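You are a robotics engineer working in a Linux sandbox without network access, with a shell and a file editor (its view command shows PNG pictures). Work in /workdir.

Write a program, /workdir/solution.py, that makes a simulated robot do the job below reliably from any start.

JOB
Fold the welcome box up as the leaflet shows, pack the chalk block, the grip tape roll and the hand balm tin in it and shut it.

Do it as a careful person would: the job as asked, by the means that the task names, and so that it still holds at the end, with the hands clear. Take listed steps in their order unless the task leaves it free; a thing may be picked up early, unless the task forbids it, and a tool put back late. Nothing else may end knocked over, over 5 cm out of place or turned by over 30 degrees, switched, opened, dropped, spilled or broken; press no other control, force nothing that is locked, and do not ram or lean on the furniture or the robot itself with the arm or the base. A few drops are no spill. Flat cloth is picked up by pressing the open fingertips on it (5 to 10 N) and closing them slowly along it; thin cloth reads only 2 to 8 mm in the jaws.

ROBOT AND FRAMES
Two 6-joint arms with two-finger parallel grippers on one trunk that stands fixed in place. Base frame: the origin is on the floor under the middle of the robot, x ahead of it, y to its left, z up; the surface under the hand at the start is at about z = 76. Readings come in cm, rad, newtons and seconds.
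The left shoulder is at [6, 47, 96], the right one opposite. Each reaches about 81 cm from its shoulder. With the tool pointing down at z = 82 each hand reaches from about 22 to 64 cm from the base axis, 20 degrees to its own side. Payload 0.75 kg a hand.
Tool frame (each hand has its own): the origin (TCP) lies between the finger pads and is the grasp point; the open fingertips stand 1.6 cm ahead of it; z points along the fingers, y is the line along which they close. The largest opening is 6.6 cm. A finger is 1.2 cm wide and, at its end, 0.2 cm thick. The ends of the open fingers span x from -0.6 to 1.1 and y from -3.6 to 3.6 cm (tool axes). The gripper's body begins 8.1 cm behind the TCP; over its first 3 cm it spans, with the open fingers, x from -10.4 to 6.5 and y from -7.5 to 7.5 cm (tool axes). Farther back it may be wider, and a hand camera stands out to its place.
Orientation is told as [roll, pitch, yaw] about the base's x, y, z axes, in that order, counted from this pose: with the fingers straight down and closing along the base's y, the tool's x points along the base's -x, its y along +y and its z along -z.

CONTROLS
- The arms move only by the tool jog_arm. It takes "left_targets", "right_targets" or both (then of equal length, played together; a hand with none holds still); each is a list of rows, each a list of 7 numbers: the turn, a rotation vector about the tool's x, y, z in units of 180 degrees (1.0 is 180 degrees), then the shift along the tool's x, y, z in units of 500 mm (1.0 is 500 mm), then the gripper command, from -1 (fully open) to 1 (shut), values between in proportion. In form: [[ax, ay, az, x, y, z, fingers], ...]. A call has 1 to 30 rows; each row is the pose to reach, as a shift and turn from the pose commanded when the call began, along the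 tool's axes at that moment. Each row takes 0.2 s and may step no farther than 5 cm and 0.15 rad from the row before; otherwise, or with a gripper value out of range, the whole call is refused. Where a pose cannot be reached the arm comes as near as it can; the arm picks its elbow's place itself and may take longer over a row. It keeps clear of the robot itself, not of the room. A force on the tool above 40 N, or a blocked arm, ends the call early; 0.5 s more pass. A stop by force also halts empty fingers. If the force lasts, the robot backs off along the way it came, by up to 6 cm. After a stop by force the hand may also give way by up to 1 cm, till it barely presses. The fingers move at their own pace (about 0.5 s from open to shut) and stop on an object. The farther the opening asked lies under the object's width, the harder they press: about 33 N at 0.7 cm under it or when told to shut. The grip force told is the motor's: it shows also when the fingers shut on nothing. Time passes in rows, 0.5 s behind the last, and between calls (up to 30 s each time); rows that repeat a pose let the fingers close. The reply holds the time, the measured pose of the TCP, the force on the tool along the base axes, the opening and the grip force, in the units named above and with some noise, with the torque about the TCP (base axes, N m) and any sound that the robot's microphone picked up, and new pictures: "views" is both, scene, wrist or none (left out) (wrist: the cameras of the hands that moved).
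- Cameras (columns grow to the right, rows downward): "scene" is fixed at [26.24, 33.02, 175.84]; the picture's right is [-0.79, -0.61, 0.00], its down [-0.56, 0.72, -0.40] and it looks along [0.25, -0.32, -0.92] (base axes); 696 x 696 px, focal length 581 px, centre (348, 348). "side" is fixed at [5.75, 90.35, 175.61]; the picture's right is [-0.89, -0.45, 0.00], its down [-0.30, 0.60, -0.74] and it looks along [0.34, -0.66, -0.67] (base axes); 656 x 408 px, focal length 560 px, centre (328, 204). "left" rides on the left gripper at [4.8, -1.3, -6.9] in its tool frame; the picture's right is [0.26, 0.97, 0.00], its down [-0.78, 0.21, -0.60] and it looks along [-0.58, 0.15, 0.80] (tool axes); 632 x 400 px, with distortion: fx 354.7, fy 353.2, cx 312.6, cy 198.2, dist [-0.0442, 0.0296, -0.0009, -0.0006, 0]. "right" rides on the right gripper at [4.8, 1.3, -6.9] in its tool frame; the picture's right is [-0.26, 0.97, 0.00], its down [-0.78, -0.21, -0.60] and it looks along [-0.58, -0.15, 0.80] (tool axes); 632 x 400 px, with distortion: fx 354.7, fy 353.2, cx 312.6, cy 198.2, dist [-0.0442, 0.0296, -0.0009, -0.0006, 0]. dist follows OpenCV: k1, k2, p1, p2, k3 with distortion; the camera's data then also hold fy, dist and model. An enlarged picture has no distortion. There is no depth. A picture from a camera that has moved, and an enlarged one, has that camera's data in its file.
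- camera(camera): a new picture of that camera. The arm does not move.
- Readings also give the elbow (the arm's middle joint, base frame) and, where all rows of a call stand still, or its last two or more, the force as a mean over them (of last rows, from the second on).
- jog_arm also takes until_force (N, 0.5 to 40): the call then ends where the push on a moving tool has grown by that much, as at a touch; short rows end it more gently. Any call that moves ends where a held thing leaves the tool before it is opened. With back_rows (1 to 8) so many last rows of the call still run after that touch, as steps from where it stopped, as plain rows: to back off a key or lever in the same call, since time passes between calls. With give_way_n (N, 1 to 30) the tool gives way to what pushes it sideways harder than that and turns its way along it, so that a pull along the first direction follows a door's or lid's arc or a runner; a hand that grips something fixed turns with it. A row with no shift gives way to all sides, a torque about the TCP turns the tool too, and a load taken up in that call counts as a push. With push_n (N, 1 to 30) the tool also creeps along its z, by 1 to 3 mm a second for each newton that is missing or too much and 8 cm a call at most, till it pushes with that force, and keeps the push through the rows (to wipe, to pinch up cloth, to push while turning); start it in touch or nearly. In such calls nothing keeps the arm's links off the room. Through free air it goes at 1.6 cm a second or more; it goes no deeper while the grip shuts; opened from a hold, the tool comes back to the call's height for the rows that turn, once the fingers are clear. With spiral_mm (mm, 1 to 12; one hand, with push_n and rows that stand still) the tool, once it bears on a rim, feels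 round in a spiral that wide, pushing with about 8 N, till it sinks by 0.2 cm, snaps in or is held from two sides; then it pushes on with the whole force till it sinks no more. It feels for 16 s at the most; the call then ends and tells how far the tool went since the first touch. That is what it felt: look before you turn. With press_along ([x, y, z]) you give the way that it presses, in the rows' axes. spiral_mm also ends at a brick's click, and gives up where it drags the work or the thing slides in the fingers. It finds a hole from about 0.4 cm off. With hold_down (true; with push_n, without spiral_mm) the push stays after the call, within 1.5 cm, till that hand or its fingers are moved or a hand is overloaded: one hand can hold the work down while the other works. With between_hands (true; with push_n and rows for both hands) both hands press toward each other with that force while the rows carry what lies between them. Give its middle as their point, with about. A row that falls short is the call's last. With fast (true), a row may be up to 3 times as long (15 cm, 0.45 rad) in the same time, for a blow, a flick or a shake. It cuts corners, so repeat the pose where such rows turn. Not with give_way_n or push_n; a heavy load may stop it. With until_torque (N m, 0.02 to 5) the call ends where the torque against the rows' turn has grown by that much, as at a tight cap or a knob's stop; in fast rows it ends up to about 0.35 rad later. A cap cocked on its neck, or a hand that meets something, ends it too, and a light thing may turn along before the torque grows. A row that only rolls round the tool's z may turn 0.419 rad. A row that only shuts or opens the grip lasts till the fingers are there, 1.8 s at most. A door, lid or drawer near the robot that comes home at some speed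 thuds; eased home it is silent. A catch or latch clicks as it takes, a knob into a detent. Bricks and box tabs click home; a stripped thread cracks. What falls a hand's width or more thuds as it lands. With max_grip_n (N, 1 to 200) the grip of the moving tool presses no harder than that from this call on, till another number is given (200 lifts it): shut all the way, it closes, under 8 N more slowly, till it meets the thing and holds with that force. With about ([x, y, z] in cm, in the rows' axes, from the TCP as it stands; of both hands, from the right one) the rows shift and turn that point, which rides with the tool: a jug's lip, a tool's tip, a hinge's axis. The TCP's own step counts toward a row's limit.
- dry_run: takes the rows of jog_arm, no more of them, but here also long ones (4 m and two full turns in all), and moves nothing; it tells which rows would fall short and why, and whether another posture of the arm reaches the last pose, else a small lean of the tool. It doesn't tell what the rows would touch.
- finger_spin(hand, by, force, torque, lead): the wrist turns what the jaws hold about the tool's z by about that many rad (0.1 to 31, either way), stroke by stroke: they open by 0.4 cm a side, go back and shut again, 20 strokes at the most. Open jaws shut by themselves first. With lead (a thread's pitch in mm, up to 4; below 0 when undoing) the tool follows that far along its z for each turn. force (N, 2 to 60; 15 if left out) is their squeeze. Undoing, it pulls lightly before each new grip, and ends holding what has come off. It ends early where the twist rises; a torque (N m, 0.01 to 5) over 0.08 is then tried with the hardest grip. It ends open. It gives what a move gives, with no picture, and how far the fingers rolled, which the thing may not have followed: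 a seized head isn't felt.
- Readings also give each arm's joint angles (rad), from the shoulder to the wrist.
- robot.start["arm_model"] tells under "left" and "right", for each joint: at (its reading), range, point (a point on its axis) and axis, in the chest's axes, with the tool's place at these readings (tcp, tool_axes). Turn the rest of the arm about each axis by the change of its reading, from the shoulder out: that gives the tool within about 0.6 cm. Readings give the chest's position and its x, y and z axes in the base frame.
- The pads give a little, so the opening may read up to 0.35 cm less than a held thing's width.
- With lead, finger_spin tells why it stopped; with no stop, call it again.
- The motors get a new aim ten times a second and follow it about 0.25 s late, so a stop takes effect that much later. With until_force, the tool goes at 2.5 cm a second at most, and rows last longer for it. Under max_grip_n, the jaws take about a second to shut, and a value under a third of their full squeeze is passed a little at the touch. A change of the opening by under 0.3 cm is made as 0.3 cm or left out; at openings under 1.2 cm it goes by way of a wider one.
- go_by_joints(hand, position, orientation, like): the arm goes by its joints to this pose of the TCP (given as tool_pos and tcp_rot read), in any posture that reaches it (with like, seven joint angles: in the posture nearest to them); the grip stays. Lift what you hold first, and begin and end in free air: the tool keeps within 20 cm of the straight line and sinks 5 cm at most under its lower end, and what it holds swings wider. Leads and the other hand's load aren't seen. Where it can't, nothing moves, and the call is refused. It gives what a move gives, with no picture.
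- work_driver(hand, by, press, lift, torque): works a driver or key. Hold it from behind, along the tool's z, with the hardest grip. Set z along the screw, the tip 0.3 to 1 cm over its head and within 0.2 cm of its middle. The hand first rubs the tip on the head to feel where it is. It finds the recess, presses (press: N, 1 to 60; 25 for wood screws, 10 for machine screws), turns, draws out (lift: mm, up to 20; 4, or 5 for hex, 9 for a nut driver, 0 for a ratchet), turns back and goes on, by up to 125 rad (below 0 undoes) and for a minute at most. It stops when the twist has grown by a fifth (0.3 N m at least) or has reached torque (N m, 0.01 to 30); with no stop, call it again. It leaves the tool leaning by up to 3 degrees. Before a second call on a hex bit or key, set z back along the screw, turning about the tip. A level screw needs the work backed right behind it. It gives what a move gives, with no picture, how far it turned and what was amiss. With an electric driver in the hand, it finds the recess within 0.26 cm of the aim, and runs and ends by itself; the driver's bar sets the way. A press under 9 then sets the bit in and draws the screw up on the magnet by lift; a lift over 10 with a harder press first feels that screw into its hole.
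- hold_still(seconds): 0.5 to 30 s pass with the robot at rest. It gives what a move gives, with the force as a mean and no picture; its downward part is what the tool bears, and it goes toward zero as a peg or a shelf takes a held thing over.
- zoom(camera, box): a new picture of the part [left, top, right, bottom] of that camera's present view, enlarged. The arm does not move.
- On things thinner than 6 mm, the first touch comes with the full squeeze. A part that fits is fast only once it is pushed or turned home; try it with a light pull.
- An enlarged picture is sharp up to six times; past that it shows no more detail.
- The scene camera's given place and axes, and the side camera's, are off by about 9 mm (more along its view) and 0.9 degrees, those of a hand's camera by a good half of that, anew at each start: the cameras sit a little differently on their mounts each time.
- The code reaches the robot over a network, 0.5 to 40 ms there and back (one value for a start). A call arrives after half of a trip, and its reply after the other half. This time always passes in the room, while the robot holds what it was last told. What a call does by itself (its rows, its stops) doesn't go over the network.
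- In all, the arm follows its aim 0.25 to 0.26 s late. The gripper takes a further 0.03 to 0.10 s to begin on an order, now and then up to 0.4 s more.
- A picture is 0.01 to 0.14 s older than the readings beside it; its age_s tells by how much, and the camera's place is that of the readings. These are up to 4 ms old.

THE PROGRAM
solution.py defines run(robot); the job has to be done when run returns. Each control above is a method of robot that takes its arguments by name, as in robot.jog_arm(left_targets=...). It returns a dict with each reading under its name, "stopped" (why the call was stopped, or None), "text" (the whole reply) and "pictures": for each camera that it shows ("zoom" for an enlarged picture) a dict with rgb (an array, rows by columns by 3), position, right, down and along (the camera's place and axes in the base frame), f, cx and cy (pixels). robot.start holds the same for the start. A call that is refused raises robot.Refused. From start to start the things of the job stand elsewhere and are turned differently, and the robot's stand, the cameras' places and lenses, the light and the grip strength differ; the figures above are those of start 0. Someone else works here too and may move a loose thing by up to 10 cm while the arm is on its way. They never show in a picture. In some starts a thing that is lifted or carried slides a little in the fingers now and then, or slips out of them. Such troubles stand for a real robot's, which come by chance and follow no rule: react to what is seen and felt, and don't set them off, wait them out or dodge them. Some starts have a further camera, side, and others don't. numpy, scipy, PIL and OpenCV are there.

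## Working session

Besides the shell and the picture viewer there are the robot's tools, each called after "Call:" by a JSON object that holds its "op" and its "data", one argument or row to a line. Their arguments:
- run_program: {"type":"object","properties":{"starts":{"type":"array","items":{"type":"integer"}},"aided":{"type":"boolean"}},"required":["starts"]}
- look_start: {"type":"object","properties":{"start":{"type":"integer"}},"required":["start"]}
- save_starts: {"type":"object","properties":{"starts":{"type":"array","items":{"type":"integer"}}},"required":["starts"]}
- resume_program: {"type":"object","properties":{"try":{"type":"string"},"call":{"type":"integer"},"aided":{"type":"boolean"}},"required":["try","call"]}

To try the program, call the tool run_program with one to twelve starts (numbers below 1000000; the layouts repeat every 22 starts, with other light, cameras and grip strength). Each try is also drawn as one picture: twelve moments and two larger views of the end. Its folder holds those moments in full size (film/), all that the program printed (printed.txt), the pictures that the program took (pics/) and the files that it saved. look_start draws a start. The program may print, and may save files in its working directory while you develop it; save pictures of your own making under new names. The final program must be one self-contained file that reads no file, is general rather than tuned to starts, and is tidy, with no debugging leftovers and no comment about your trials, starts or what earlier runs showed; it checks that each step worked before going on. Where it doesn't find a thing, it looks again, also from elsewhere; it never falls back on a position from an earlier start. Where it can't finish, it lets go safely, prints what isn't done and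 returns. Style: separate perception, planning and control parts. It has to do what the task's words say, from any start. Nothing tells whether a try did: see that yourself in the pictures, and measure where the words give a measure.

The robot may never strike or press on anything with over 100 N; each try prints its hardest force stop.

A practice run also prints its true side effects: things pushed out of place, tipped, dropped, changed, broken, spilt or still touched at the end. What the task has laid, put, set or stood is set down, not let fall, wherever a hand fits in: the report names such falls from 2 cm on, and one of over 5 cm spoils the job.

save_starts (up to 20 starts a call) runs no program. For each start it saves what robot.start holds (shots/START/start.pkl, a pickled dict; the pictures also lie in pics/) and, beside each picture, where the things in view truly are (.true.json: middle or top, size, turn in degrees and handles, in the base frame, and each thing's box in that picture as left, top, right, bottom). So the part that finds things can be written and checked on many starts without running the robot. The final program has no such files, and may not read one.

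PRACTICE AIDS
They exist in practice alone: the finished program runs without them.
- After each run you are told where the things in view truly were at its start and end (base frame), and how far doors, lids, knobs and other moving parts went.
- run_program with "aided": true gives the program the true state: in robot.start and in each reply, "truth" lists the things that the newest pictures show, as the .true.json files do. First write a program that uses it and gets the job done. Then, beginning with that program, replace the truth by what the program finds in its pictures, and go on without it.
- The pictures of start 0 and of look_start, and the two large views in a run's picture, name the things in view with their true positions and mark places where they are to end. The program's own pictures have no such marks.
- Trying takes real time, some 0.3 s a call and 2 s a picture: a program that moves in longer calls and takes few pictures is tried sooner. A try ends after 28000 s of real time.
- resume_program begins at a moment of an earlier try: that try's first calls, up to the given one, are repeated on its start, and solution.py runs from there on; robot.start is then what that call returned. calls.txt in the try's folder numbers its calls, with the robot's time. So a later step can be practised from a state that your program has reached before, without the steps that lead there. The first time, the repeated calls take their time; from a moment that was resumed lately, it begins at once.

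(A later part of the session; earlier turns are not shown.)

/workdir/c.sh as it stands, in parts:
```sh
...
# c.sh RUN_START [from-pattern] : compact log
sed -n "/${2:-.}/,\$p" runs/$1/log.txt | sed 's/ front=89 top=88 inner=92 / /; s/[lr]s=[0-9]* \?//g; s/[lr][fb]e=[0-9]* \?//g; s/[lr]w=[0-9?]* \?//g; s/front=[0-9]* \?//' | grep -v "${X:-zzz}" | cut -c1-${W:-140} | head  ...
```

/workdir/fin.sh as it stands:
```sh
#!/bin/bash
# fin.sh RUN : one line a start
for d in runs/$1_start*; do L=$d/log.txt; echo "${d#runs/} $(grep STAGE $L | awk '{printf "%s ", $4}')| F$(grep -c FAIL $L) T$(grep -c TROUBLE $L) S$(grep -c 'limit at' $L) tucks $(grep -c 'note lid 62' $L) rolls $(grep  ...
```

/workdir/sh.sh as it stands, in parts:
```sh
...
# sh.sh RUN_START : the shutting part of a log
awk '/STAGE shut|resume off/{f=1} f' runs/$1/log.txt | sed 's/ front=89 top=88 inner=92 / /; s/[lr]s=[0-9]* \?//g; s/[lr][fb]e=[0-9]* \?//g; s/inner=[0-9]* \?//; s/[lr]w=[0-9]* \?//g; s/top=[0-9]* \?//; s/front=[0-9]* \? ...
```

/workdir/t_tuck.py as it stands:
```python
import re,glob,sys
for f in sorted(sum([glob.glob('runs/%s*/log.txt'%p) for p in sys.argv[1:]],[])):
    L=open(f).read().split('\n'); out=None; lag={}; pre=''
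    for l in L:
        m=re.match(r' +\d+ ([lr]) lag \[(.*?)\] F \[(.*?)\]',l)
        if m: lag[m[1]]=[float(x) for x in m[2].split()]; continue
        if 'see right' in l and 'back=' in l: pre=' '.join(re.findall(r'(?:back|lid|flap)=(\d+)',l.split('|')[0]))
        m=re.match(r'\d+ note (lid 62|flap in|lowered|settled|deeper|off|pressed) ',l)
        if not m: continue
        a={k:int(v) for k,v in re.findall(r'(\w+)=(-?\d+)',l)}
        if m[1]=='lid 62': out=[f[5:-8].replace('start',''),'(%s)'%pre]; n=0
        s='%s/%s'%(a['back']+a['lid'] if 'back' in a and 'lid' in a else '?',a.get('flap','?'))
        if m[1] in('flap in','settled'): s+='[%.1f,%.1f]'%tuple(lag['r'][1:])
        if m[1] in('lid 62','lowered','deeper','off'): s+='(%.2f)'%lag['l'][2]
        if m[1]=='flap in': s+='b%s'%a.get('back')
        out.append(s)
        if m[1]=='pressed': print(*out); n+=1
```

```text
truly, at the end (base frame, cm): welcome box middle [40.2, 19.8, 76.1], turned -11.0 degrees; chalk block middle [40.8, 22.9, 77.7], turned 80.0 degrees; welcome box inside top [40.2, 20.0, 76.3], turned -11.0 degrees; grip tape roll middle [44.7, 17.7, 77.5], turned 55.0 degrees; hand balm tin middle [35.2, 19.4, 77.5], turned 51.0 degrees; teal t-shirt middle [34.8, -53.6, 79.0], its own corners (two of the hem, then the upper outer ends) [[27.1, -51.5, 76.2], [33.7, -56.4, 76.5], [33.6, -62.1, 76.1], [29.3, -44.6, 76.1]], the middle of its top edge [44.7, -56.0, 76.9], 18% lying open; kitchen scale tare button middle [49.4, -76.5, 77.9], slid to -0.0 (shut 0.0, open 0.2); table box right latch middle [59.3, -57.4, 87.9], turned to 148.0 degrees (shut 0.0, open 150.0); kitchen scale middle [58.0, -71.0, 76.9], turned -90.0 degrees
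truly, parts that move: table box left latch turns from 0 (shut) to 150 (open) degrees: 148 at the start, 148 to 148 on the way, 148 at the end; welcome box left front ear turns from 90 (shut) to 0 (open) degrees: -0 at the start, -8.3 to 138 on the way, 89.5 at the end; welcome box inner wall turns from 90 (shut) to 0 (open) degrees: 0 at the start, -1.1 to 105.9 on the way, 86.9 at the end; welcome box wall top turns from 90 (shut) to 0 (open) degrees: 0 at the start, 0 to 158.1 on the way, 93.3 at the end; welcome box left side turns from 90 (shut) to 0 (open) degrees: 0 at the start, 0 to 139.5 on the way, 89.7 at the end; welcome box front wall turns from 90 (shut) to 0 (open) degrees: -0 at the start, -0.2 to 89.8 on the way, 89.4 at the end; welcome box left back ear turns from 90 (shut) to 0 (open) degrees: 0 at the start, -8.3 to 145.4 on the way, 89.4 at the end; welcome box back wall turns from 90 (shut) to 0 (open) degrees: -0 at the start, -1.8 to 90.6 on the way, 87.2 at the end

start 91: the program ran to its end; ended at 1537 s after 650 calls; force stops 1, the hardest at 40 N; side effects: none; picture: runs/089_start91/film.png
truly, at the start (base frame, cm): welcome box middle [44.9, 35.8, 76.1], turned -129.0 degrees; chalk block middle [36.8, -4.3, 78.3], turned 25.0 degrees; welcome box inside top [45.0, 35.7, 76.3], turned -129.0 degrees; grip tape roll middle [45.2, -1.0, 78.1], turned 21.0 degrees; hand balm tin middle [53.6, 2.2, 78.1], turned 21.0 degrees; goods board middle [45.2, -1.0, 76.4], turned 21.0 degrees; table box left latch middle [58.7, -12.7, 87.9], turned to 148.0 degrees (shut 0.0, open 150.0); welcome box right side middle [38.0, 27.4, 76.1], turned to 0.0 degrees (shut 90.0, open 0.0); welcome box right front ear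 middle [30.7, 33.5, 76.1], turned to -0.0 degrees (shut 90.0, open 0.0); welcome box front wall middle [37.6, 41.7, 76.1], turned to -0.0 degrees (shut 90.0, open 0.0); welcome box wall top middle [35.7, 43.3, 76.1], turned to -0.0 degrees (shut 90.0, open 0.0); welcome box right back ear middle [45.2, 21.6, 76.1], turned to 0.0 degrees (shut 90.0, open 0.0); welcome box back wall middle [52.1, 29.9, 76.1], turned to -0.0 degrees (shut 90.0, open 0.0); welcome box inner wall middle [33.8, 44.8, 76.1], turned to -0.0 degrees (shut 90.0, open 0.0); welcome box left side middle [51.7, 44.2, 76.1], turned to 0.0 degrees (shut 90.0, open 0.0); welcome box left front ear middle [44.3, 50.2, 76.1], turned to -0.0 degrees (shut 90.0, open 0.0)
truly, at the end (base frame, cm): welcome box middle [41.7, 19.6, 76.1], turned -13.0 degrees; chalk block middle [42.3, 22.6, 77.7], turned 78.0 degrees; welcome box inside top [41.7, 19.8, 76.3], turned -13.0 degrees; grip tape roll middle [45.7, 17.4, 77.5], turned 59.0 degrees; hand balm tin middle [36.8, 19.3, 77.5], turned 52.0 degrees; kitchen scale tare button middle [49.4, -66.5, 77.9], slid to -0.0 (shut 0.0, open 0.2); teal t-shirt middle [34.8, -43.5, 79.0], its own corners (two of the hem, then the upper outer ends) [[27.1, -41.5, 76.2], [33.7, -46.4, 76.5], [33.6, -52.1, 76.1], [29.3, -34.6, 76.1]], the middle of its top edge [44.7, -46.0, 76.9], 18% lying open; kitchen scale middle [58.0, -61.0, 76.9], turned -90.0 degrees
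truly, parts that move: table box left latch turns from 0 (shut) to 150 (open) degrees: 148 at the start, 148 to 148 on the way, 148 at the end; welcome box right side turns from 90 (shut) to 0 (open) degrees: 0 at the start, 0 to 137.2 on the way, 89.5 at the end; welcome box right front ear turns from 90 (shut) to 0 (open) degrees: -0 at the start, -5.9 to 130.6 on the way, 89.5 at the end; welcome box front wall turns from 90 (shut) to 0 (open) degrees: -0 at the start, -0.2 to 89.9 on the way, 89.3 at the end; welcome box wall top turns from 90 (shut) to 0 (open) degrees: -0 at the start, -0 to 158 on the way, 91.7 at the end; welcome box right back ear turns from 90 (shut) to 0 (open) degrees: 0 at the start, -5.8 to 146.5 on the way, 89.4 at the end; welcome box back wall turns from 90 (shut) to 0 (open) degrees: -0 at the start, -1.2 to 90.6 on the way, 87.2 at the end; welcome box inner wall turns from 90 (shut) to 0 (open) degrees: -0 at the start, -3 to 107.9 on the way, 87.4 at the end

start 92: the program ran to its end; ended at 1537 s after 645 calls; force stops 0; side effects: none; picture: runs/089_start92/film.png
truly, at the start (base frame, cm): welcome box middle [50.2, 19.1, 76.1], turned -17.0 degrees; chalk block middle [57.5, -17.6, 78.3], turned 159.0 degrees; welcome box inside top [50.2, 19.3, 76.3], turned -17.0 degrees; grip tape roll middle [49.4, -13.8, 78.1], turned 155.0 degrees; hand balm tin middle [41.3, -10.0, 78.1], turned 155.0 degrees; welcome box left front ear middle [37.1, 13.1, 76.1], turned to -0.0 degrees (shut 90.0, open 0.0); welcome box left side middle [39.8, 22.3, 76.1], turned to 0.0 degrees (shut 90.0, open 0.0); welcome box front wall middle [47.5, 10.2, 76.1], turned to -0.0 degrees (shut 90.0, open 0.0); welcome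 box wall top middle [46.8, 7.8, 76.1], turned to 0.0 degrees (shut 90.0, open 0.0); welcome box inner wall middle [46.0, 5.5, 76.1], turned to 0.0 degrees (shut 90.0, open 0.0); welcome box left back ear middle [42.5, 31.1, 76.1], turned to 0.0 degrees (shut 90.0, open 0.0); welcome box back wall middle [52.9, 28.1, 76.1], turned to -0.0 degrees (shut 90.0, open 0.0); welcome box right front ear middle [57.8, 6.9, 76.1], turned to -0.0 degrees (shut 90.0, open 0.0); welcome box right side middle [60.5, 16.0, 76.1], turned to 0.0 degrees (shut 90.0, open 0.0); welcome box left lid wing middle [46.1, 39.6, 76.1], turned to 0.0 degrees (shut 90.0, open 0.0); welcome box lid middle [55.4, 36.5, 76.1], turned to 0.0 degrees (shut 90.0, open 0.0)
truly, at the end (base frame, cm): welcome box middle [41.0, 20.1, 76.1], turned -10.0 degrees; chalk block middle [41.2, 23.2, 77.7], turned -100.0 degrees; welcome box inside top [41.1, 20.2, 76.3], turned -10.0 degrees; grip tape roll middle [45.0, 18.1, 77.5], turned -164.0 degrees; hand balm tin middle [36.3, 19.8, 77.5], turned -158.0 degrees; teal t-shirt middle [39.8, -58.5, 79.0], its own corners (two of the hem, then the upper outer ends) [[32.1, -56.5, 76.2], [38.7, -61.4, 76.5], [38.6, -67.1, 76.1], [34.3, -49.6, 76.1]], the middle of its top edge [49.7, -61.0, 76.9], 18% lying open; table box right latch middle [64.3, -62.3, 87.9], turned to 148.0 degrees (shut 0.0, open 150.0)
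truly, parts that move: welcome box left front ear turns from 90 (shut) to 0 (open) degrees: -0 at the start, -11.5 to 144.1 on the way, 89.5 at the end; welcome box left side turns from 90 (shut) to 0 (open) degrees: 0 at the start, 0 to 139.8 on the way, 89.7 at the end; welcome box front wall turns from 90 (shut) to 0 (open) degrees: -0 at the start, -0.2 to 90.9 on the way, 89.4 at the end; welcome box wall top turns from 90 (shut) to 0 (open) degrees: 0 at the start, 0 to 158.1 on the way, 93.4 at the end; welcome box inner wall turns from 90 (shut) to 0 (open) degrees: 0 at the start, -1.2 to 106.9 on the way, 86.6 at the end; welcome box left back ear turns from 90 (shut) to 0 (open) degrees: 0 at the start, -11.4 to 141.4 on the way, 89.4 at the end; welcome box back wall turns from 90 (shut) to 0 (open) degrees: -0 at the start, -1 to 90.6 on the way, 87.2 at the end; welcome box right front ear turns from 90 (shut) to 0 (open) degrees: -0 at the start, -13.5 to 128.1 on the way, 89.5 at the end

start 93: the program ran to its end; ended at 1638 s after 677 calls; force stops 1, the hardest at 40 N; side effects: none; picture: runs/089_start93/film.png
truly, at the start (base frame, cm): welcome box middle [41.8, 18.2, 76.1], turned -91.0 degrees; chalk block middle [47.4, -8.4, 78.3], turned -174.0 degrees; welcome box inside top [41.9, 18.2, 76.3], turned -91.0 degrees; grip tape roll middle [38.5, -8.7, 78.1], turned -178.0 degrees; hand balm tin middle [29.5, -9.0, 78.1], turned -178.0 degrees; goods board middle [38.5, -8.7, 76.4], turned -178.0 degrees; welcome box front wall middle [32.5, 18.4, 76.1], turned to -0.0 degrees (shut 90.0, open 0.0); welcome box wall top middle [30.0, 18.4, 76.1], turned to -0.0 degrees (shut 90.0, open 0.0); welcome box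 left front ear middle [32.5, 29.2, 76.1], turned to -0.0 degrees (shut 90.0, open 0.0); welcome box inner wall middle [27.5, 18.5, 76.1], turned to 0.0 degrees (shut 90.0, open 0.0); welcome box left side middle [42.0, 29.0, 76.1], turned to 0.0 degrees (shut 90.0, open 0.0); table box left latch middle [58.7, -22.7, 87.9], turned to 148.0 degrees (shut 0.0, open 150.0); welcome box right front ear middle [32.0, 7.6, 76.1], turned to -0.0 degrees (shut 90.0, open 0.0); welcome box right side middle [41.6, 7.4, 76.1], turned to 0.0 degrees (shut 90.0, open 0.0); welcome box back wall middle [51.1, 18.0, 76.1], turned to -0.0 degrees (shut 90.0, open 0.0); welcome box left back ear middle [51.3, 28.8, 76.1], turned to 0.0 degrees (shut 90.0, open 0.0)
truly, at the end (base frame, cm): welcome box middle [41.1, 19.9, 76.2], turned -13.0 degrees; chalk block middle [41.5, 23.0, 77.7], turned -103.0 degrees; welcome box inside top [41.1, 20.1, 76.3], turned -13.0 degrees; grip tape roll middle [45.2, 18.0, 77.6], turned -131.0 degrees; hand balm tin middle [36.2, 19.8, 77.5], turned -124.0 degrees; teal t-shirt middle [34.8, -53.6, 79.0], its own corners (two of the hem, then the upper outer ends) [[27.1, -51.5, 76.2], [33.7, -56.4, 76.5], [33.6, -62.1, 76.1], [29.3, -44.6, 76.1]], the middle of its top edge [44.7, -56.0, 76.9], 18% lying open; kitchen scale tare button middle [49.4, -76.5, 77.9], slid to -0.0 (shut 0.0, open 0.2); table box right latch middle [59.3, -57.4, 87.9], turned to 148.0 degrees (shut 0.0, open 150.0); kitchen scale middle [58.0, -71.0, 76.9], turned -90.0 degrees
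truly, parts that move: welcome box front wall turns from 90 (shut) to 0 (open) degrees: -0 at the start, -0.2 to 89.7 on the way, 89.3 at the end; welcome box wall top turns from 90 (shut) to 0 (open) degrees: -0 at the start, -0 to 158.2 on the way, 95.2 at the end; welcome box left front ear turns from 90 (shut) to 0 (open) degrees: -0 at the start, -7.9 to 138.7 on the way, 89.5 at the end; welcome box inner wall turns from 90 (shut) to 0 (open) degrees: 0 at the start, -1.1 to 104.9 on the way, 83.8 at the end; welcome box left side turns from 90 (shut) to 0 (open) degrees: 0 at the start, 0 to 138.2 on the way, 89.8 at the end; table box left latch turns from 0 (shut) to 150 (open) degrees: 148 at the start, 148 to 148 on the way, 148 at the end; welcome box right front ear turns from 90 (shut) to 0 (open) degrees: -0 at the start, -2.7 to 131.2 on the way, 89.5 at the end; welcome box right side turns from 90 (shut) to 0 (open) degrees: 0 at the start, 0 to 136.8 on the way, 89.8 at the end

start 94: the program ran to its end; ended at 1560 s after 657 calls; force stops 0; side effects: none; picture: runs/089_start94/film.png
truly, at the start (base frame, cm): welcome box middle [41.5, 14.4, 76.1], turned -57.0 degrees; chalk block middle [28.1, -11.1, 78.3], turned -10.0 degrees; welcome box inside top [41.6, 14.5, 76.3], turned -57.0 degrees; grip tape roll middle [36.8, -13.3, 78.1], turned -14.0 degrees; hand balm tin middle [45.5, -15.5, 78.1], turned -14.0 degrees; welcome box left side middle [35.6, 23.5, 76.1], turned to -0.0 degrees (shut 90.0, open 0.0); welcome box left front ear middle [27.6, 18.3, 76.1], turned to -0.0 degrees (shut 90.0, open 0.0); welcome box front wall middle [33.6, 9.3, 76.1], turned to -0.0 degrees (shut 90.0, open 0.0); welcome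 box left back ear middle [43.4, 28.4, 76.1], turned to 0.0 degrees (shut 90.0, open 0.0); welcome box back wall middle [49.3, 19.4, 76.1], turned to -0.0 degrees (shut 90.0, open 0.0); welcome box wall top middle [31.5, 8.0, 76.1], turned to 0.0 degrees (shut 90.0, open 0.0); welcome box inner wall middle [29.5, 6.6, 76.1], turned to 0.0 degrees (shut 90.0, open 0.0); welcome box right side middle [47.3, 5.3, 76.1], turned to 0.0 degrees (shut 90.0, open 0.0); welcome box right front ear middle [39.3, 0.1, 76.1], turned to 0.0 degrees (shut 90.0, open 0.0); welcome box left lid wing middle [51.6, 32.6, 76.1], turned to 0.0 degrees (shut 90.0, open 0.0); welcome box right back ear middle [55.1, 10.3, 76.1], turned to 0.0 degrees (shut 90.0, open 0.0)
truly, at the end (base frame, cm): welcome box middle [41.0, 19.5, 76.2], turned -12.0 degrees; chalk block middle [41.5, 22.5, 77.7], turned -11.0 degrees; welcome box inside top [41.1, 19.7, 76.3], turned -12.0 degrees; grip tape roll middle [45.0, 17.5, 77.6], turned 15.0 degrees; hand balm tin middle [36.0, 19.4, 77.5], turned 26.0 degrees; teal t-shirt middle [34.8, -58.6, 79.0], its own corners (two of the hem, then the upper outer ends) [[27.1, -56.5, 76.2], [33.7, -61.4, 76.5], [33.6, -67.1, 76.1], [29.3, -49.6, 76.1]], the middle of its top edge [44.7, -61.0, 76.9], 18% lying open; kitchen scale tare button middle [49.4, -81.5, 77.9], slid to -0.0 (shut 0.0, open 0.2); table box right latch middle [59.3, -62.4, 87.9], turned to 148.0 degrees (shut 0.0, open 150.0); kitchen scale middle [58.0, -76.0, 76.9], turned -90.0 degrees
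truly, parts that move: welcome box left side turns from 90 (shut) to 0 (open) degrees: -0 at the start, -0 to 139.2 on the way, 89.8 at the end; welcome box left front ear turns from 90 (shut) to 0 (open) degrees: -0 at the start, -10.1 to 135.5 on the way, 89.5 at the end; welcome box front wall turns from 90 (shut) to 0 (open) degrees: -0 at the start, -0.4 to 90.4 on the way, 89.3 at the end; welcome box left back ear turns from 90 (shut) to 0 (open) degrees: 0 at the start, -10.1 to 140 on the way, 89.3 at the end; welcome box back wall turns from 90 (shut) to 0 (open) degrees: -0 at the start, -1.1 to 90.6 on the way, 87.2 at the end; welcome box wall top turns from 90 (shut) to 0 (open) degrees: 0 at the start, 0 to 157.8 on the way, 95.1 at the end; welcome box inner wall turns from 90 (shut) to 0 (open) degrees: 0 at the start, -1.2 to 107.6 on the way, 84 at the end; welcome box right side turns from 90 (shut) to 0 (open) degrees: 0 at the start, 0 to 141.4 on the way, 89.8 at the end

start 95: the program ran to its end; ended at 1401 s after 588 calls; force stops 0; side effects: none; picture: runs/089_start95/film.png
truly, at the start (base frame, cm): welcome box middle [42.4, 16.7, 76.1], turned -89.0 degrees; chalk block middle [36.8, -1.7, 78.3], turned -92.0 degrees; welcome box inside top [42.5, 16.7, 76.3], turned -89.0 degrees; grip tape roll middle [35.8, -10.6, 78.1], turned -96.0 degrees; hand balm tin middle [34.8, -19.6, 78.1], turned -96.0 degrees; goods board middle [35.8, -10.6, 76.4], turned -96.0 degrees; table box left latch middle [58.7, -22.7, 87.9], turned to 148.0 degrees (shut 0.0, open 150.0); welcome box right front ear middle [33.1, 5.7, 76.1], turned to -0.0 degrees (shut 90.0, open 0.0); welcome box front wall middle [33.0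, 16.5, 76.1], turned to -0.0 degrees (shut 90.0, open 0.0); welcome box wall top middle [30.5, 16.4, 76.1], turned to -0.0 degrees (shut 90.0, open 0.0); welcome box inner wall middle [28.1, 16.4, 76.1], turned to 0.0 degrees (shut 90.0, open 0.0); welcome box right side middle [42.6, 5.9, 76.1], turned to 0.0 degrees (shut 90.0, open 0.0); welcome box left front ear middle [32.6, 27.3, 76.1], turned to -0.0 degrees (shut 90.0, open 0.0); welcome box left side middle [42.1, 27.5, 76.1], turned to 0.0 degrees (shut 90.0, open 0.0); welcome box right back ear middle [51.8, 6.1, 76.1], turned to 0.0 degrees (shut 90.0, open 0.0); welcome box back wall middle [51.7, 16.9, 76.1], turned to -0.0 degrees (shut 90.0, open 0.0)
truly, at the end (base frame, cm): welcome box middle [40.9, 19.9, 76.1], turned -11.0 degrees; chalk block middle [41.0, 22.9, 77.7], turned -11.0 degrees; welcome box inside top [40.9, 20.1, 76.3], turned -11.0 degrees; grip tape roll middle [45.1, 17.6, 77.5], turned -43.0 degrees; hand balm tin middle [35.8, 19.6, 77.5], turned -58.0 degrees; teal t-shirt middle [34.8, -53.6, 79.0], its own corners (two of the hem, then the upper outer ends) [[27.1, -51.5, 76.2], [33.7, -56.4, 76.5], [33.6, -62.1, 76.1], [29.3, -44.6, 76.1]], the middle of its top edge [44.7, -56.0, 76.9], 18% lying open; table box right latch middle [59.3, -57.4, 87.9], turned to 148.0 degrees (shut 0.0, open 150.0); kitchen scale middle [58.0, -71.0, 76.9], turned -90.0 degrees
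truly, parts that move: table box left latch turns from 0 (shut) to 150 (open) degrees: 148 at the start, 148 to 148 on the way, 148 at the end; welcome box right front ear turns from 90 (shut) to 0 (open) degrees: -0 at the start, -10.3 to 129.7 on the way, 89.5 at the end; welcome box front wall turns from 90 (shut) to 0 (open) degrees: -0 at the start, -0.2 to 89.8 on the way, 89.3 at the end; welcome box wall top turns from 90 (shut) to 0 (open) degrees: -0 at the start, -0 to 158.6 on the way, 92.8 at the end; welcome box inner wall turns from 90 (shut) to 0 (open) degrees: 0 at the start, -1 to 106.7 on the way, 86.3 at the end; welcome box right side turns from 90 (shut) to 0 (open) degrees: 0 at the start, 0 to 139.3 on the way, 89.5 at the end; welcome box left front ear turns from 90 (shut) to 0 (open) degrees: -0 at the start, -5 to 136.5 on the way, 89.5 at the end; welcome box left side turns from 90 (shut) to 0 (open) degrees: 0 at the start, 0 to 136.8 on the way, 89.5 at the end

start 96: the program ran to its end; ended at 1739 s after 721 calls; force stops 2, the hardest at 42 N; side effects: none; picture: runs/089_start96/film.png
truly, at the start (base frame, cm): welcome box middle [44.1, 22.1, 76.1], turned -78.0 degrees; chalk block middle [32.1, -4.7, 78.3], turned -5.0 degrees; welcome box inside top [44.2, 22.2, 76.3], turned -78.0 degrees; grip tape roll middle [41.0, -6.1, 78.1], turned -9.0 degrees; hand balm tin middle [49.9, -7.4, 78.1], turned -9.0 degrees; welcome box front wall middle [34.9, 20.3, 76.1], turned to -0.0 degrees (shut 90.0, open 0.0); welcome box wall top middle [32.5, 19.8, 76.1], turned to 0.0 degrees (shut 90.0, open 0.0); welcome box inner wall middle [30.1, 19.3, 76.1], turned to 0.0 degrees (shut 90.0, open 0.0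); welcome box right front ear middle [36.9, 9.6, 76.1], turned to 0.0 degrees (shut 90.0, open 0.0); welcome box right side middle [46.2, 11.5, 76.1], turned to 0.0 degrees (shut 90.0, open 0.0); welcome box left front ear middle [32.6, 30.8, 76.1], turned to -0.0 degrees (shut 90.0, open 0.0); welcome box left side middle [41.9, 32.7, 76.1], turned to 0.0 degrees (shut 90.0, open 0.0); goods board middle [41.0, -6.1, 76.4], turned -9.0 degrees; welcome box back wall middle [53.2, 24.0, 76.1], turned to 0.0 degrees (shut 90.0, open 0.0); table box left latch middle [58.7, -17.7, 87.9], turned to 148.0 degrees (shut 0.0, open 150.0); welcome box right back ear middle [55.3, 13.4, 76.1], turned to 0.0 degrees (shut 90.0, open 0.0)
truly, at the end (base frame, cm): welcome box middle [41.7, 19.8, 76.2], turned -12.0 degrees; chalk block middle [41.8, 22.9, 77.7], turned -12.0 degrees; welcome box inside top [41.7, 19.9, 76.3], turned -12.0 degrees; grip tape roll middle [45.7, 17.7, 77.6], turned 36.0 degrees; hand balm tin middle [36.7, 19.7, 77.5], turned 28.0 degrees; teal t-shirt middle [34.8, -48.6, 79.0], its own corners (two of the hem, then the upper outer ends) [[27.1, -46.5, 76.2], [33.7, -51.4, 76.5], [33.6, -57.1, 76.1], [29.3, -39.6, 76.1]], the middle of its top edge [44.7, -51.0, 76.9], 18% lying open; kitchen scale tare button middle [49.4, -71.5, 77.9], slid to -0.0 (shut 0.0, open 0.2); table box right latch middle [59.3, -52.4, 87.9], turned to 148.0 degrees (shut 0.0, open 150.0); kitchen scale middle [58.0, -66.0, 76.9], turned -90.0 degrees
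truly, parts that move: welcome box front wall turns from 90 (shut) to 0 (open) degrees: -0 at the start, -0.2 to 89.6 on the way, 89.3 at the end; welcome box wall top turns from 90 (shut) to 0 (open) degrees: 0 at the start, 0 to 158.1 on the way, 95.2 at the end; welcome box inner wall turns from 90 (shut) to 0 (open) degrees: 0 at the start, -1.2 to 100.3 on the way, 83.8 at the end; welcome box right front ear turns from 90 (shut) to 0 (open) degrees: 0 at the start, -8.2 to 133.2 on the way, 89.5 at the end; welcome box right side turns from 90 (shut) to 0 (open) degrees: 0 at the start, 0 to 138.2 on the way, 89.8 at the end; welcome box left front ear turns from 90 (shut) to 0 (open) degrees: -0 at the start, -8.8 to 139.9 on the way, 89.5 at the end; welcome box left side turns from 90 (shut) to 0 (open) degrees: 0 at the start, 0 to 138.5 on the way, 89.8 at the end; welcome box back wall turns from 90 (shut) to 0 (open) degrees: 0 at the start, -1.8 to 90.6 on the way, 87.2 at the end

start 97: the program ran to its end; ended at 1743 s after 749 calls; force stops 1, the hardest at 40 N; side effects: none; picture: runs/089_start97/film.png
truly, at the start (base frame, cm): welcome box middle [56.7, 30.2, 76.1], turned -22.0 degrees; chalk block middle [40.5, 9.0, 78.3], turned -87.0 degrees; welcome box inside top [56.7, 30.4, 76.3], turned -22.0 degrees; grip tape roll middle [40.4, 0.0, 78.1], turned -91.0 degrees; hand balm tin middle [40.3, -9.0, 78.1], turned -91.0 degrees; goods board middle [40.4, 0.0, 76.4], turned -91.0 degrees; welcome box inner wall middle [51.3, 17.0, 76.1], turned to 0.0 degrees (shut 90.0, open 0.0); welcome box left front ear middle [43.1, 25.4, 76.1], turned to -0.0 degrees (shut 90.0, open 0.0); welcome box wall top middle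 [52.3, 19.3, 76.1], turned to 0.0 degrees (shut 90.0, open 0.0); table box left latch middle [68.7, -12.7, 87.9], turned to 148.0 degrees (shut 0.0, open 150.0); welcome box front wall middle [53.2, 21.6, 76.1], turned to -0.0 degrees (shut 90.0, open 0.0); welcome box left side middle [46.6, 34.3, 76.1], turned to 0.0 degrees (shut 90.0, open 0.0); welcome box right front ear middle [63.1, 17.3, 76.1], turned to -0.0 degrees (shut 90.0, open 0.0); welcome box left back ear middle [50.1, 42.8, 76.1], turned to 0.0 degrees (shut 90.0, open 0.0); welcome box back wall middle [60.2, 38.9, 76.1], turned to -0.0 degrees (shut 90.0, open 0.0)
truly, at the end (base frame, cm): welcome box middle [41.8, 20.1, 76.1], turned -7.0 degrees; chalk block middle [42.1, 22.9, 77.7], turned -8.0 degrees; welcome box inside top [41.8, 20.2, 76.3], turned -7.0 degrees; grip tape roll middle [45.7, 18.3, 77.5], turned -42.0 degrees; hand balm tin middle [36.9, 19.4, 77.5], turned -37.0 degrees; teal t-shirt middle [44.8, -43.5, 79.0], its own corners (two of the hem, then the upper outer ends) [[37.1, -41.5, 76.2], [43.7, -46.4, 76.5], [43.6, -52.1, 76.1], [39.3, -34.6, 76.1]], the middle of its top edge [54.7, -46.0, 76.9], 18% lying open
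truly, parts that move: welcome box inner wall turns from 90 (shut) to 0 (open) degrees: 0 at the start, -1.1 to 106.7 on the way, 84 at the end; welcome box left front ear turns from 90 (shut) to 0 (open) degrees: -0 at the start, -10.4 to 136.5 on the way, 89.5 at the end; welcome box wall top turns from 90 (shut) to 0 (open) degrees: 0 at the start, 0 to 158.4 on the way, 95 at the end; table box left latch turns from 0 (shut) to 150 (open) degrees: 148 at the start, 148 to 148 on the way, 148 at the end; welcome box front wall turns from 90 (shut) to 0 (open) degrees: -0 at the start, -0.2 to 89.8 on the way, 89.3 at the end; welcome box left side turns from 90 (shut) to 0 (open) degrees: 0 at the start, 0 to 139.2 on the way, 89.8 at the end; welcome box right front ear turns from 90 (shut) to 0 (open) degrees: -0 at the start, -13.5 to 128.7 on the way, 89.5 at the end; welcome box left back ear turns from 90 (shut) to 0 (open) degrees: 0 at the start, -10.4 to 138.8 on the way, 89.3 at the end

start 98: the program ran to its end; ended at 1612 s after 675 calls; force stops 1, the hardest at 40 N; side effects: none; picture: runs/089_start98/film.png
truly, at the start (base frame, cm): welcome box middle [47.2, 18.2, 76.1], turned -27.0 degrees; chalk block middle [31.2, -4.1, 78.3], turned -66.0 degrees; welcome box inside top [47.3, 18.4, 76.3], turned -27.0 degrees; grip tape roll middle [34.3, -12.5, 78.1], turned -70.0 degrees; hand balm tin middle [37.5, -20.9, 78.1], turned -70.0 degrees; goods board middle [34.3, -12.5, 76.4], turned -70.0 degrees; welcome box inner wall middle [40.6, 5.6, 76.1], turned to 0.0 degrees (shut 90.0, open 0.0); table box left latch middle [58.7, -22.7, 87.9], turned to 148.0 degrees (shut 0.0, open 150.0); welcome box wall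 top middle [41.8, 7.7, 76.1], turned to 0.0 degrees (shut 90.0, open 0.0); welcome box front wall middle [42.9, 10.0, 76.1], turned to -0.0 degrees (shut 90.0, open 0.0); welcome box left side middle [37.6, 23.2, 76.1], turned to 0.0 degrees (shut 90.0, open 0.0); welcome box left front ear middle [33.2, 14.7, 76.1], turned to -0.0 degrees (shut 90.0, open 0.0); welcome box right front ear middle [52.4, 4.8, 76.1], turned to -0.0 degrees (shut 90.0, open 0.0); welcome box left back ear middle [41.9, 31.4, 76.1], turned to 0.0 degrees (shut 90.0, open 0.0); welcome box back wall middle [51.5, 26.5, 76.1], turned to -0.0 degrees (shut 90.0, open 0.0); welcome box left lid wing middle [46.9, 39.1, 76.1], turned to 0.0 degrees (shut 90.0, open 0.0)
truly, at the end (base frame, cm): welcome box middle [41.0, 19.6, 76.2], turned -9.0 degrees; chalk block middle [41.0, 22.7, 77.7], turned -9.0 degrees; welcome box inside top [41.0, 19.8, 76.3], turned -9.0 degrees; grip tape roll middle [45.1, 17.9, 77.6], turned -12.0 degrees; hand balm tin middle [36.0, 19.3, 77.5], turned -27.0 degrees; teal t-shirt middle [34.8, -53.6, 79.0], its own corners (two of the hem, then the upper outer ends) [[27.1, -51.5, 76.2], [33.7, -56.4, 76.5], [33.6, -62.1, 76.1], [29.3, -44.6, 76.1]], the middle of its top edge [44.7, -56.0, 76.9], 18% lying open; kitchen scale tare button middle [49.4, -76.5, 77.9], slid to -0.0 (shut 0.0, open 0.2); kitchen scale middle [58.0, -71.0, 76.9], turned -90.0 degrees
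truly, parts that move: welcome box inner wall turns from 90 (shut) to 0 (open) degrees: 0 at the start, 0 to 108.1 on the way, 84 at the end; table box left latch turns from 0 (shut) to 150 (open) degrees: 148 at the start, 148 to 148 on the way, 148 at the end; welcome box wall top turns from 90 (shut) to 0 (open) degrees: 0 at the start, 0 to 158.5 on the way, 95.1 at the end; welcome box front wall turns from 90 (shut) to 0 (open) degrees: -0 at the start, -0.3 to 89.9 on the way, 89.3 at the end; welcome box left side turns from 90 (shut) to 0 (open) degrees: 0 at the start, 0 to 136.7 on the way, 89.8 at the end; welcome box left front ear turns from 90 (shut) to 0 (open) degrees: -0 at the start, -4.9 to 140.1 on the way, 89.5 at the end; welcome box right front ear turns from 90 (shut) to 0 (open) degrees: -0 at the start, -5.1 to 131.7 on the way, 89.5 at the end; welcome box left back ear turns from 90 (shut) to 0 (open) degrees: 0 at the start, -4.9 to 144.8 on the way, 89.3 at the end
```

```bash
cd /workdir; cp old/v088/solution.py solution.py; ./fin.sh 089; for d in runs/089_start*; do echo "$d $(grep ' over ' $d/log.txt | tail -1 | cut -c1-150)"; done; python3 t_tuck.py 089
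```

```text
089_start81 0 20 158 227 327 399 664 729 829 | F2 T1 S11 tucks 1 rolls 1 clicks 2 | back=87 lid=95 flap=70? | true lid=95 back=87 flap=84 
089_start85 0 19 108 171 254 326 437 550 611 | F0 T0 S1 tucks 1 rolls 1 clicks 2 | back=87 lid=94 flap=63? | true lid=96 back=87 flap=84 
089_start88 0 19 152 204 285 357 445 510 609 | F0 T1 S0 tucks 1 rolls 1 clicks 2 | back=87 lid=94 flap=63? | true lid=96 back=87 flap=84 
089_start90 0 19 143 225 320 392 504 569 636 | F3 T0 S0 tucks 1 rolls 1 clicks 2 | back=87 lid=95 flap=70? | true lid=96 back=87 flap=82 
089_start91 0 20 111 155 242 370 479 556 602 | F1 T0 S1 tucks 1 rolls 2 clicks 2 | back=87 lid=95 flap=47? | true lid=95 back=87 flap=84 
089_start92 0 19 111 156 251 323 444 521 598 | F1 T0 S0 tucks 1 rolls 1 clicks 2 | back=87 lid=94 flap=70? | true lid=96 back=87 flap=83 
089_start93 0 19 136 189 284 354 492 569 629 | F0 T0 S1 tucks 1 rolls 1 clicks 2 | back=87 lid=95 flap=70? | true lid=96 back=87 flap=84 
089_start94 0 19 113 157 253 323 447 524 610 | F1 T0 S0 tucks 1 rolls 1 clicks 2 | back=87 lid=94 flap=70? | true lid=96 back=87 flap=84 
089_start95 0 19 121 165 253 326 414 479 543 | F1 T0 S0 tucks 1 rolls 1 clicks 2 | back=87 lid=94 flap=63? | true lid=95 back=87 flap=85 
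089_start96 0 19 200 252 338 410 518 595 674 | F0 T0 S2 tucks 1 rolls 1 clicks 2 | back=87 lid=95 flap=48? | true lid=96 back=87 flap=84 
089_start97 0 19 126 170 266 338 446 571 617 | F0 T0 S1 tucks 3 rolls 1 clicks 2 | back=86 lid=95 flap=77? | true lid=96 back=87 flap=84 
089_start98 0 20 189 234 305 377 489 554 631 | F0 T0 S1 tucks 1 rolls 1 clicks 2 | back=87 lid=95 flap=70? | true lid=96 back=87 flap=84 
runs/089_start81 876 over  
runs/089_start85 659 over  
runs/089_start88 657 over  
runs/089_start90 684 over  
runs/089_start91 650 over  
runs/089_start92 645 over  
runs/089_start93 677 over  
runs/089_start94 657 over  
runs/089_start95 588 over  
runs/089_start96 721 over  
runs/089_start97 749 over  
runs/089_start98 675 over  
089_81 (46 24 45) 155/46(-0.43) 158/107[0.1,0.3]b84 164/93(-0.27) 169/91(-0.28) 172/90(-0.27) 172/90[0.1,1.2] 176/89(-0.29) 177/89(-0.13) 181/85
089_85 (46 27 42) 154/42(-0.38) 158/110[0.2,0.3]b84 162/107(-0.09) 167/104(-0.06) 170/106(-0.11) 171/110[0.2,0.9] 171/110(0.14) 173/90(0.23) 183/84
089_88 (46 23 45) 156/44(-0.55) 160/108[0.0,0.2]b85 162/106(-0.13) 167/107(-0.11) 170/110(-0.11) 171/112[0.2,1.0] 170/112(0.14) 172/90(0.32) 183/84
089_90 (46 22 48) 157/48(-0.49) 160/111[0.1,0.1]b85 162/109(-0.14) 167/109(-0.09) 170/109(-0.03) 170/110[0.1,0.8] 170/110(0.24) 172/90(0.38) 182/84
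089_91 (45 20 46) 154/46(-0.37) 158/111[0.2,0.3]b84 161/108(-0.08) 166/106(-0.03) 170/103(-0.15) 170/109[0.3,0.9] 170/109(0.15) 172/90(0.28) 181/85
089_92 (47 20 48) 155/48(-0.55) 159/110[0.1,0.1]b84 161/108(-0.13) 166/107(-0.11) 170/108(-0.09) 170/113[0.3,0.8] 170/114(0.15) 172/90(0.20) 183/84
089_93 (48 24 44) 153/45(-0.36) 158/106[0.1,0.3]b84 161/104(-0.12) 167/101(-0.11) 170/100(-0.16) 170/109[0.3,0.9] 170/109(0.09) 173/90(0.12) 182/84
089_94 (47 23 47) 156/48(-0.50) 159/114[0.2,0.2]b84 161/111(-0.05) 166/111(0.00) 169/113(0.02) 168/116[0.3,0.6] 170/123(0.17) 172/90(0.26) 182/85
089_95 (45 21 49) 153/50(-0.28) 157/114[0.2,0.3]b84 160/112(-0.02) 164/114(0.05) 168/115(0.06) 168/114[0.2,0.2] 171/121(0.08) 173/91(0.23) 182/85
089_96 (48 23 45) 153/45(-0.48) 158/108[0.1,0.3]b84 162/102(-0.19) 168/95(-0.23) 171/90(-0.22) 171/96[0.2,1.1] 174/90(-0.23) 176/89(-0.10) 183/84
089_97 (52 48 59) 156/59(-0.36) 158/113[0.3,0.1]b84 162/113(-0.10) 167/111(-0.04) 170/113(0.03) 169/114[0.3,0.8] 170/118(0.25) 179/87(-0.32) 182/84
089_98 (47 23 41) 153/42(-0.28) 156/110[0.2,0.4]b84 160/112(0.02) 166/110(-0.04) 170/113(-0.08) 170/113[0.0,0.1] 170/114(0.18) 177/89(-0.18) 181/85
```

```bash
cd /workdir && sed -n '/STAGE fold_lid_flaps/,/STAGE raise_back/p' runs/089_start81/log.txt | sed 's/ front=89 top=88 inner=92 / /; s/[lr]s=[0-9]* \?//g; s/[lr][fb]e=[0-9]* \?//g; s/front=[0-9]* \?//; s/top=[0-9]* \?//; s/inner=[0-9]* \?//' | cut -c1-150 | head -110
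```

```text
== STAGE fold_lid_flaps 399 t976
   401 l lag [ 0.03 -0.12  0.04] F [1.5, -1.2, 4.8] w 2.48 gf 0.1
   402 l lag [ 0.08 -0.08 -0.07] F [-0.2, 0.5, 5.5] w 0.2 gf 20.8
   403 l lag [-0.02 -0.05 -0.06] F [9.2, -7.4, -5.5] w 0.2 gf 20.8
   404 l lag [ 0.04 -0.02 -0.04] F [-1.9, 1.7, -8.2] w 2.41 gf 0.1
   405 l lag [ 0.04 -0.03 -0.05] F [-0.1, 1.4, -9.3] w 2.41 gf 0.1
407 t993 see left ok [155 157] [42.1 26.  -3.6] | true [41.9, 26.3] -3.0  top=85 inner=94 front=89 
   409 l lag [-0.18 -0.03  0.18] F [7.8, -1.3, 27.5] w 6.56 gf 0.0
   410 l lag [-0.14 -0.04  0.17] F [10.4, -0.3, 27.1] w 5.68 gf 4.8
   411 l lag [-1.28  0.05 -1.37] F [0.4, 3.9, 20.9] w 0.0 gf 25.9
412 note bent to 57 [41.6, 26.3, 76.2] -3.0 0 
   413 l lag [-0.08  0.01 -0.1 ] F [3.2, -1.8, 0.7] w 0.75 gf 0.1
   414 l lag [-0.08  0.07 -0.06] F [10.4, -0.3, -8.0] w 0.8 gf 0.1
416 t1022 see left ok [70 70] [41.6 26.  -2.6] | true [41.3, 26.3] -2.0  top=85 inner=94
   418 l lag [0.11 0.06 0.08] F [25.4, -0.1, 27.7] w 6.54 gf 0.0
   419 l lag [0.04 0.05 0.1 ] F [14.9, 0.1, 26.7] w 6.53 gf 9.1
  >> 420 stopped in row 4 (left hand): the force on the tool passed its limit at 40 N (the readings are from after the stop); the commanded pose is no
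   420 l lag [0. 0. 0.] F [-13.3, -0.6, 1.9] w 6.26 gf 0.1
421 note bent to 58 [41.1, 26.3, 76.2] -2.0 0 
   422 l lag [0.43 0.01 0.51] F [4.8, 1.2, -7.0] w 6.54 gf 0.0
   423 l lag [0.52 0.   0.54] F [0.6, -0.1, -7.3] w 6.54 gf 0.0
   424 l lag [ 0.5  -0.02  0.54] F [0.1, -0.3, -8.9] w 6.54 gf 0.1
427 t1046 see left ok [71 71] [41.3 26.  -2. ] | true [41.1, 26.3] -2.0  top=85 inner=94
   429 l lag [-0.    0.01  0.1 ] F [22.9, -0.8, 21.4] w 6.56 gf 1.0
   430 l lag [-0.05 -0.01  0.09] F [11.9, -0.8, 21.0] w 6.54 gf 9.7
   431 l lag [-1.25  0.01 -1.17] F [-8.6, -0.3, 14.7] w 0.66 gf 0.1
432 note bent to 57 [41.1, 26.3, 76.2] -2.0 0 rw=25 
   433 l lag [-0.06 -0.11 -0.05] F [8.4, -0.1, -9.4] w 1.5 gf 0.0
   434 l lag [ 0.05 -0.11 -0.04] F [10.0, -0.6, -7.1] w 1.5 gf 0.1
436 t1076 see left ok [69 69] [41.2 26.  -2.2] rw=22? | true [41.0, 26.3] -2.0  rw=25 top=85 inner=94
438 t1080 see left ok [170 170] [41.2 26.  -2.5] rw=23 | true [41.0, 26.3] -2.0  rw=25 top=85
441 t1089 see left ok [113 113] [41.2 26.  -2.4] rw=24 | true [41.0, 26.3] -2.0  rw=25 top=85 
   443 l lag [0.01 0.09 0.  ] F [1.6, 0.8, 5.1] w 6.6 gf 0.1
   444 l lag [-0.06  0.05  0.05] F [9.3, 0.6, 14.3] w 5.97 gf 6.6
   445 l lag [ 0.26  0.14 -0.03] F [7.2, -2.0, 19.5] w 3.72 gf 0.2
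   446 l lag [ 0.25  0.21 -0.11] F [-4.6, -2.3, 12.4] w 1.67 gf 0.1
447 note bent to 150 [40.2, 26.2, 76.2] -1.0 0 rw=113 
   449 l lag [ 0.08  0.16 -0.  ] F [-13.6, 0.8, 11.9] w 4.62 gf 0.1
   450 l lag [0.08 0.08 0.04] F [-1.7, -1.3, -8.4] w 5.41 gf 0.1
   451 l lag [ 0.05 -0.05 -0.11] F [11.6, 2.5, -7.8] w 5.41 gf 0.0
453 t1126 see left ok [83 83] [40.  25.6  1.4] rw=66 | true [39.7, 25.9] 2.0  rw=65 top=85 inner=94
   455 l lag [0.03 0.07 0.21] F [-9.9, -1.3, 4.8] w 6.6 gf 0.1
   456 l lag [-0.04  0.03  0.04] F [10.6, 2.6, 10.3] w 5.63 gf 0.1
   457 l lag [0.06 0.04 0.01] F [8.4, -1.8, 6.8] w 4.56 gf 0.1
   458 l lag [ 0.34  0.18 -0.1 ] F [-5.3, -2.5, 14.4] w 2.35 gf 0.1
459 note bent to 150 [39.7, 26.0, 76.2] 2.0 0 rw=149 
   461 l lag [0.06 0.15 0.08] F [-12.3, -1.2, 10.9] w 5.24 gf 0.1
   462 l lag [-0.05  0.02 -0.13] F [4.7, 0.4, -8.9] w 6.04 gf 0.1
   463 l lag [ 0.01  0.07 -0.01] F [2.7, -0.5, -7.6] w 6.04 gf 0.1
465 t1162 see left ok [65 65] [39.5 25.3  5.1] rw=89 | true [39.3, 25.5] 5.0  rw=89 top=85 inner=94
   467 l lag [-0.17  0.    0.03] F [2.4, -0.6, 5.7] w 2.43 gf 0.0
   468 l lag [-0.12  0.12 -0.19] F [-2.9, 1.4, 3.8] w 0.19 gf 33.0
   469 l lag [ 0.05 -0.08  0.08] F [5.1, -4.3, -6.6] w 0.2 gf 20.4
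   470 l lag [ 0.08 -0.14  0.02] F [-1.1, 1.2, -8.6] w 2.4 gf 0.0
   471 l lag [ 0.17 -0.06  0.02] F [-0.8, 0.8, -8.6] w 2.4 gf 0.1
473 t1182 see left ok [152 152] [45.1 25.7 -8.1] rw=89 | true [44.9, 26.1] -8.0  top=85 inner=94 front=89 
   475 l lag [-0.24 -0.06  0.08] F [-23.7, 2.3, 25.6] w 6.6 gf 0.1
   476 l lag [-0.05 -0.1   0.09] F [-17.1, 1.8, 26.3] w 6.44 gf 5.1
   477 l lag [ 0.57 -0.12 -0.75] F [-10.0, 1.8, 9.5] w 2.19 gf 0.1
478 note bent to 57 [45.3, 26.1, 76.2] -7.0 0 lw=5 rw=89 
   479 l lag [-0.13  0.04 -0.25] F [-8.6, 0.7, 5.5] w 2.87 gf 0.0
   480 l lag [-0.01 -0.15 -0.17] F [-1.1, 0.2, -7.2] w 2.99 gf 0.1
482 t1208 see left ok [181 181] [45.8 25.8 -7.3] lw=6 rw=89 | true [45.6, 26.1] -7.0  lw=5 rw=89 top=85 
484 t1212 see left ok [259 263] [45.8 25.8 -7.4] lw=5 rw=89 | true [45.6, 26.1] -7.0  lw=5 rw=89 
  >> 486 stopped in row 9 (left hand): the force on the tool passed its limit at 40 N (the readings are from after the stop); the commanded pose is no
   486 l lag [0. 0. 0.] F [3.7, -1.0, 5.4] w 6.6 gf 0.1
487 note bent to 56 [45.6, 26.1, 76.2] -7.0 0 lw=5 rw=89 
   488 l lag [ 0.38 -0.03  0.32] F [-1.8, 0.2, -10.1] w 6.6 gf 0.1
   489 l lag [0.32 0.01 0.41] F [-0.3, -0.5, -9.4] w 6.6 gf 0.1
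   490 l lag [0.25 0.14 0.45] F [-0.4, 0.6, -9.6] w 6.6 gf 0.1
493 t1226 see left ok [166 166] [45.9 25.8 -7.5] lw=6 rw=89 | true [45.6, 26.1] -7.0  lw=5 rw=89 top=85 
495 t1231 see left ok [241 245] [45.8 25.8 -7.5] lw=5 rw=89 | true [45.6, 26.1] -7.0  lw=5 rw=89 
  >> 497 stopped in row 9 (left hand): the force on the tool passed its limit at 40 N (the readings are from after the stop); the commanded pose is no
   497 l lag [0. 0. 0.] F [5.9, -0.1, 6.8] w 6.6 gf 0.5
498 note bent to 56 [45.6, 26.1, 76.2] -7.0 0 lw=5 rw=89 
   499 l lag [ 0.42 -0.    0.45] F [1.1, -0.2, -8.6] w 6.6 gf 0.3
   500 l lag [0.35 0.01 0.34] F [-1.1, -0.6, -8.7] w 6.6 gf 0.1
   501 l lag [0.15 0.03 0.39] F [0.1, -0.8, -9.3] w 6.6 gf 0.1
504 t1246 see left ok [169 169] [45.9 25.8 -7.6] lw=6 rw=89 | true [45.6, 26.1] -7.0  lw=5 rw=88 top=85 
506 t1250 see left ok [249 256] [45.9 25.8 -7.6] lw=5 rw=89 | true [45.6, 26.1] -7.0  lw=5 rw=88 
  >> 508 stopped in row 9 (left hand): the force on the tool passed its limit at 40 N (the readings are from after the stop); the commanded pose is no
   508 l lag [0. 0. 0.] F [0.5, 0.5, 4.8] w 6.6 gf 0.4
509 note bent to 56 [45.6, 26.1, 76.2] -7.0 0 lw=5 rw=88 
   510 l lag [0.3  0.01 0.35] F [-1.7, -0.9, -8.8] w 6.6 gf 0.2
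   511 l lag [0.38 0.08 0.43] F [-1.5, 0.7, -8.8] w 6.6 gf 0.2
   512 l lag [0.37 0.09 0.5 ] F [0.6, 0.4, -9.3] w 6.6 gf 0.1
515 t1265 see left ok [168 168] [45.9 25.8 -7.6] lw=6 rw=89 | true [45.6, 26.1] -7.0  lw=5 rw=88 top=85 
517 t1270 see left ok [258 262] [45.8 25.8 -7.7] lw=5 rw=89 | true [45.6, 26.1] -7.0  lw=5 rw=88 
  >> 519 stopped in row 9 (left hand): the force on the tool passed its limit at 40 N (the readings are from after the stop); the commanded pose is no
   519 l lag [0. 0. 0.] F [-0.3, -1.0, 3.3] w 6.56 gf 0.0
520 note bent to 56 [45.6, 26.1, 76.2] -7.0 0 lw=5 rw=88 
   521 l lag [ 0.27 -0.    0.28] F [-2.2, -0.4, -9.4] w 6.6 gf 0.2
   522 l lag [0.42 0.2  0.22] F [-0.6, 0.0, -9.8] w 6.6 gf 0.1
   523 l lag [0.36 0.21 0.37] F [-0.2, 0.5, -9.0] w 6.6 gf 0.0
526 t1284 see left ok [169 169] [45.9 25.8 -7.7] lw=6 rw=89 | true [45.7, 26.1] -7.0  lw=5 rw=88 top=85 
528 t1289 see left ok [253 258] [45.9 25.8 -7.7] lw=6 rw=89 | true [45.7, 26.1] -7.0  lw=5 rw=88 
  >> 530 stopped in row 9 (left hand): the force on the tool passed its limit at 40 N (the readings are from after the stop); the commanded pose is no
   530 l lag [0. 0. 0.] F [4.6, -0.8, 5.0] w 6.6 gf 0.1
531 note bent to 57 [45.7, 26.1, 76.2] -7.0 0 lw=5 rw=88 
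   532 l lag [0.23 0.02 0.39] F [-2.3, -1.4, -9.4] w 6.6 gf 0.0
   533 l lag [0.38 0.16 0.44] F [-0.7, 0.1, -9.1] w 6.6 gf 0.0
   534 l lag [0.41 0.17 0.49] F [0.0, 0.0, -8.7] w 6.6 gf 0.0
537 t1303 see left ok [162 162] [45.9 25.8 -7.7] lw=6 rw=89 | true [45.7, 26.1] -7.0  lw=5 rw=88 top=85 
539 t1308 see left ok [256 261] [45.9 25.8 -7.8] lw=5 rw=89 | true [45.7, 26.1] -7.0  lw=5 rw=88 
  >> 541 stopped in row 9 (left hand): the force on the tool passed its limit at 40 N (the readings are from after the stop); the commanded pose is no
   541 l lag [0. 0. 0.] F [5.6, -2.2, 4.6] w 6.6 gf 0.3
542 note bent to 56 [45.8, 26.1, 76.2] -7.0 0 lw=5 rw=88 
   543 l lag [ 0.37 -0.01  0.55] F [2.9, -1.1, -9.8] w 6.6 gf 0.1
   544 l lag [0.27 0.11 0.34] F [-0.6, 0.2, -8.7] w 6.6 gf 0.0
   545 l lag [0.2  0.11 0.42] F [0.0, -1.2, -9.4] w 6.6 gf 0.1
```

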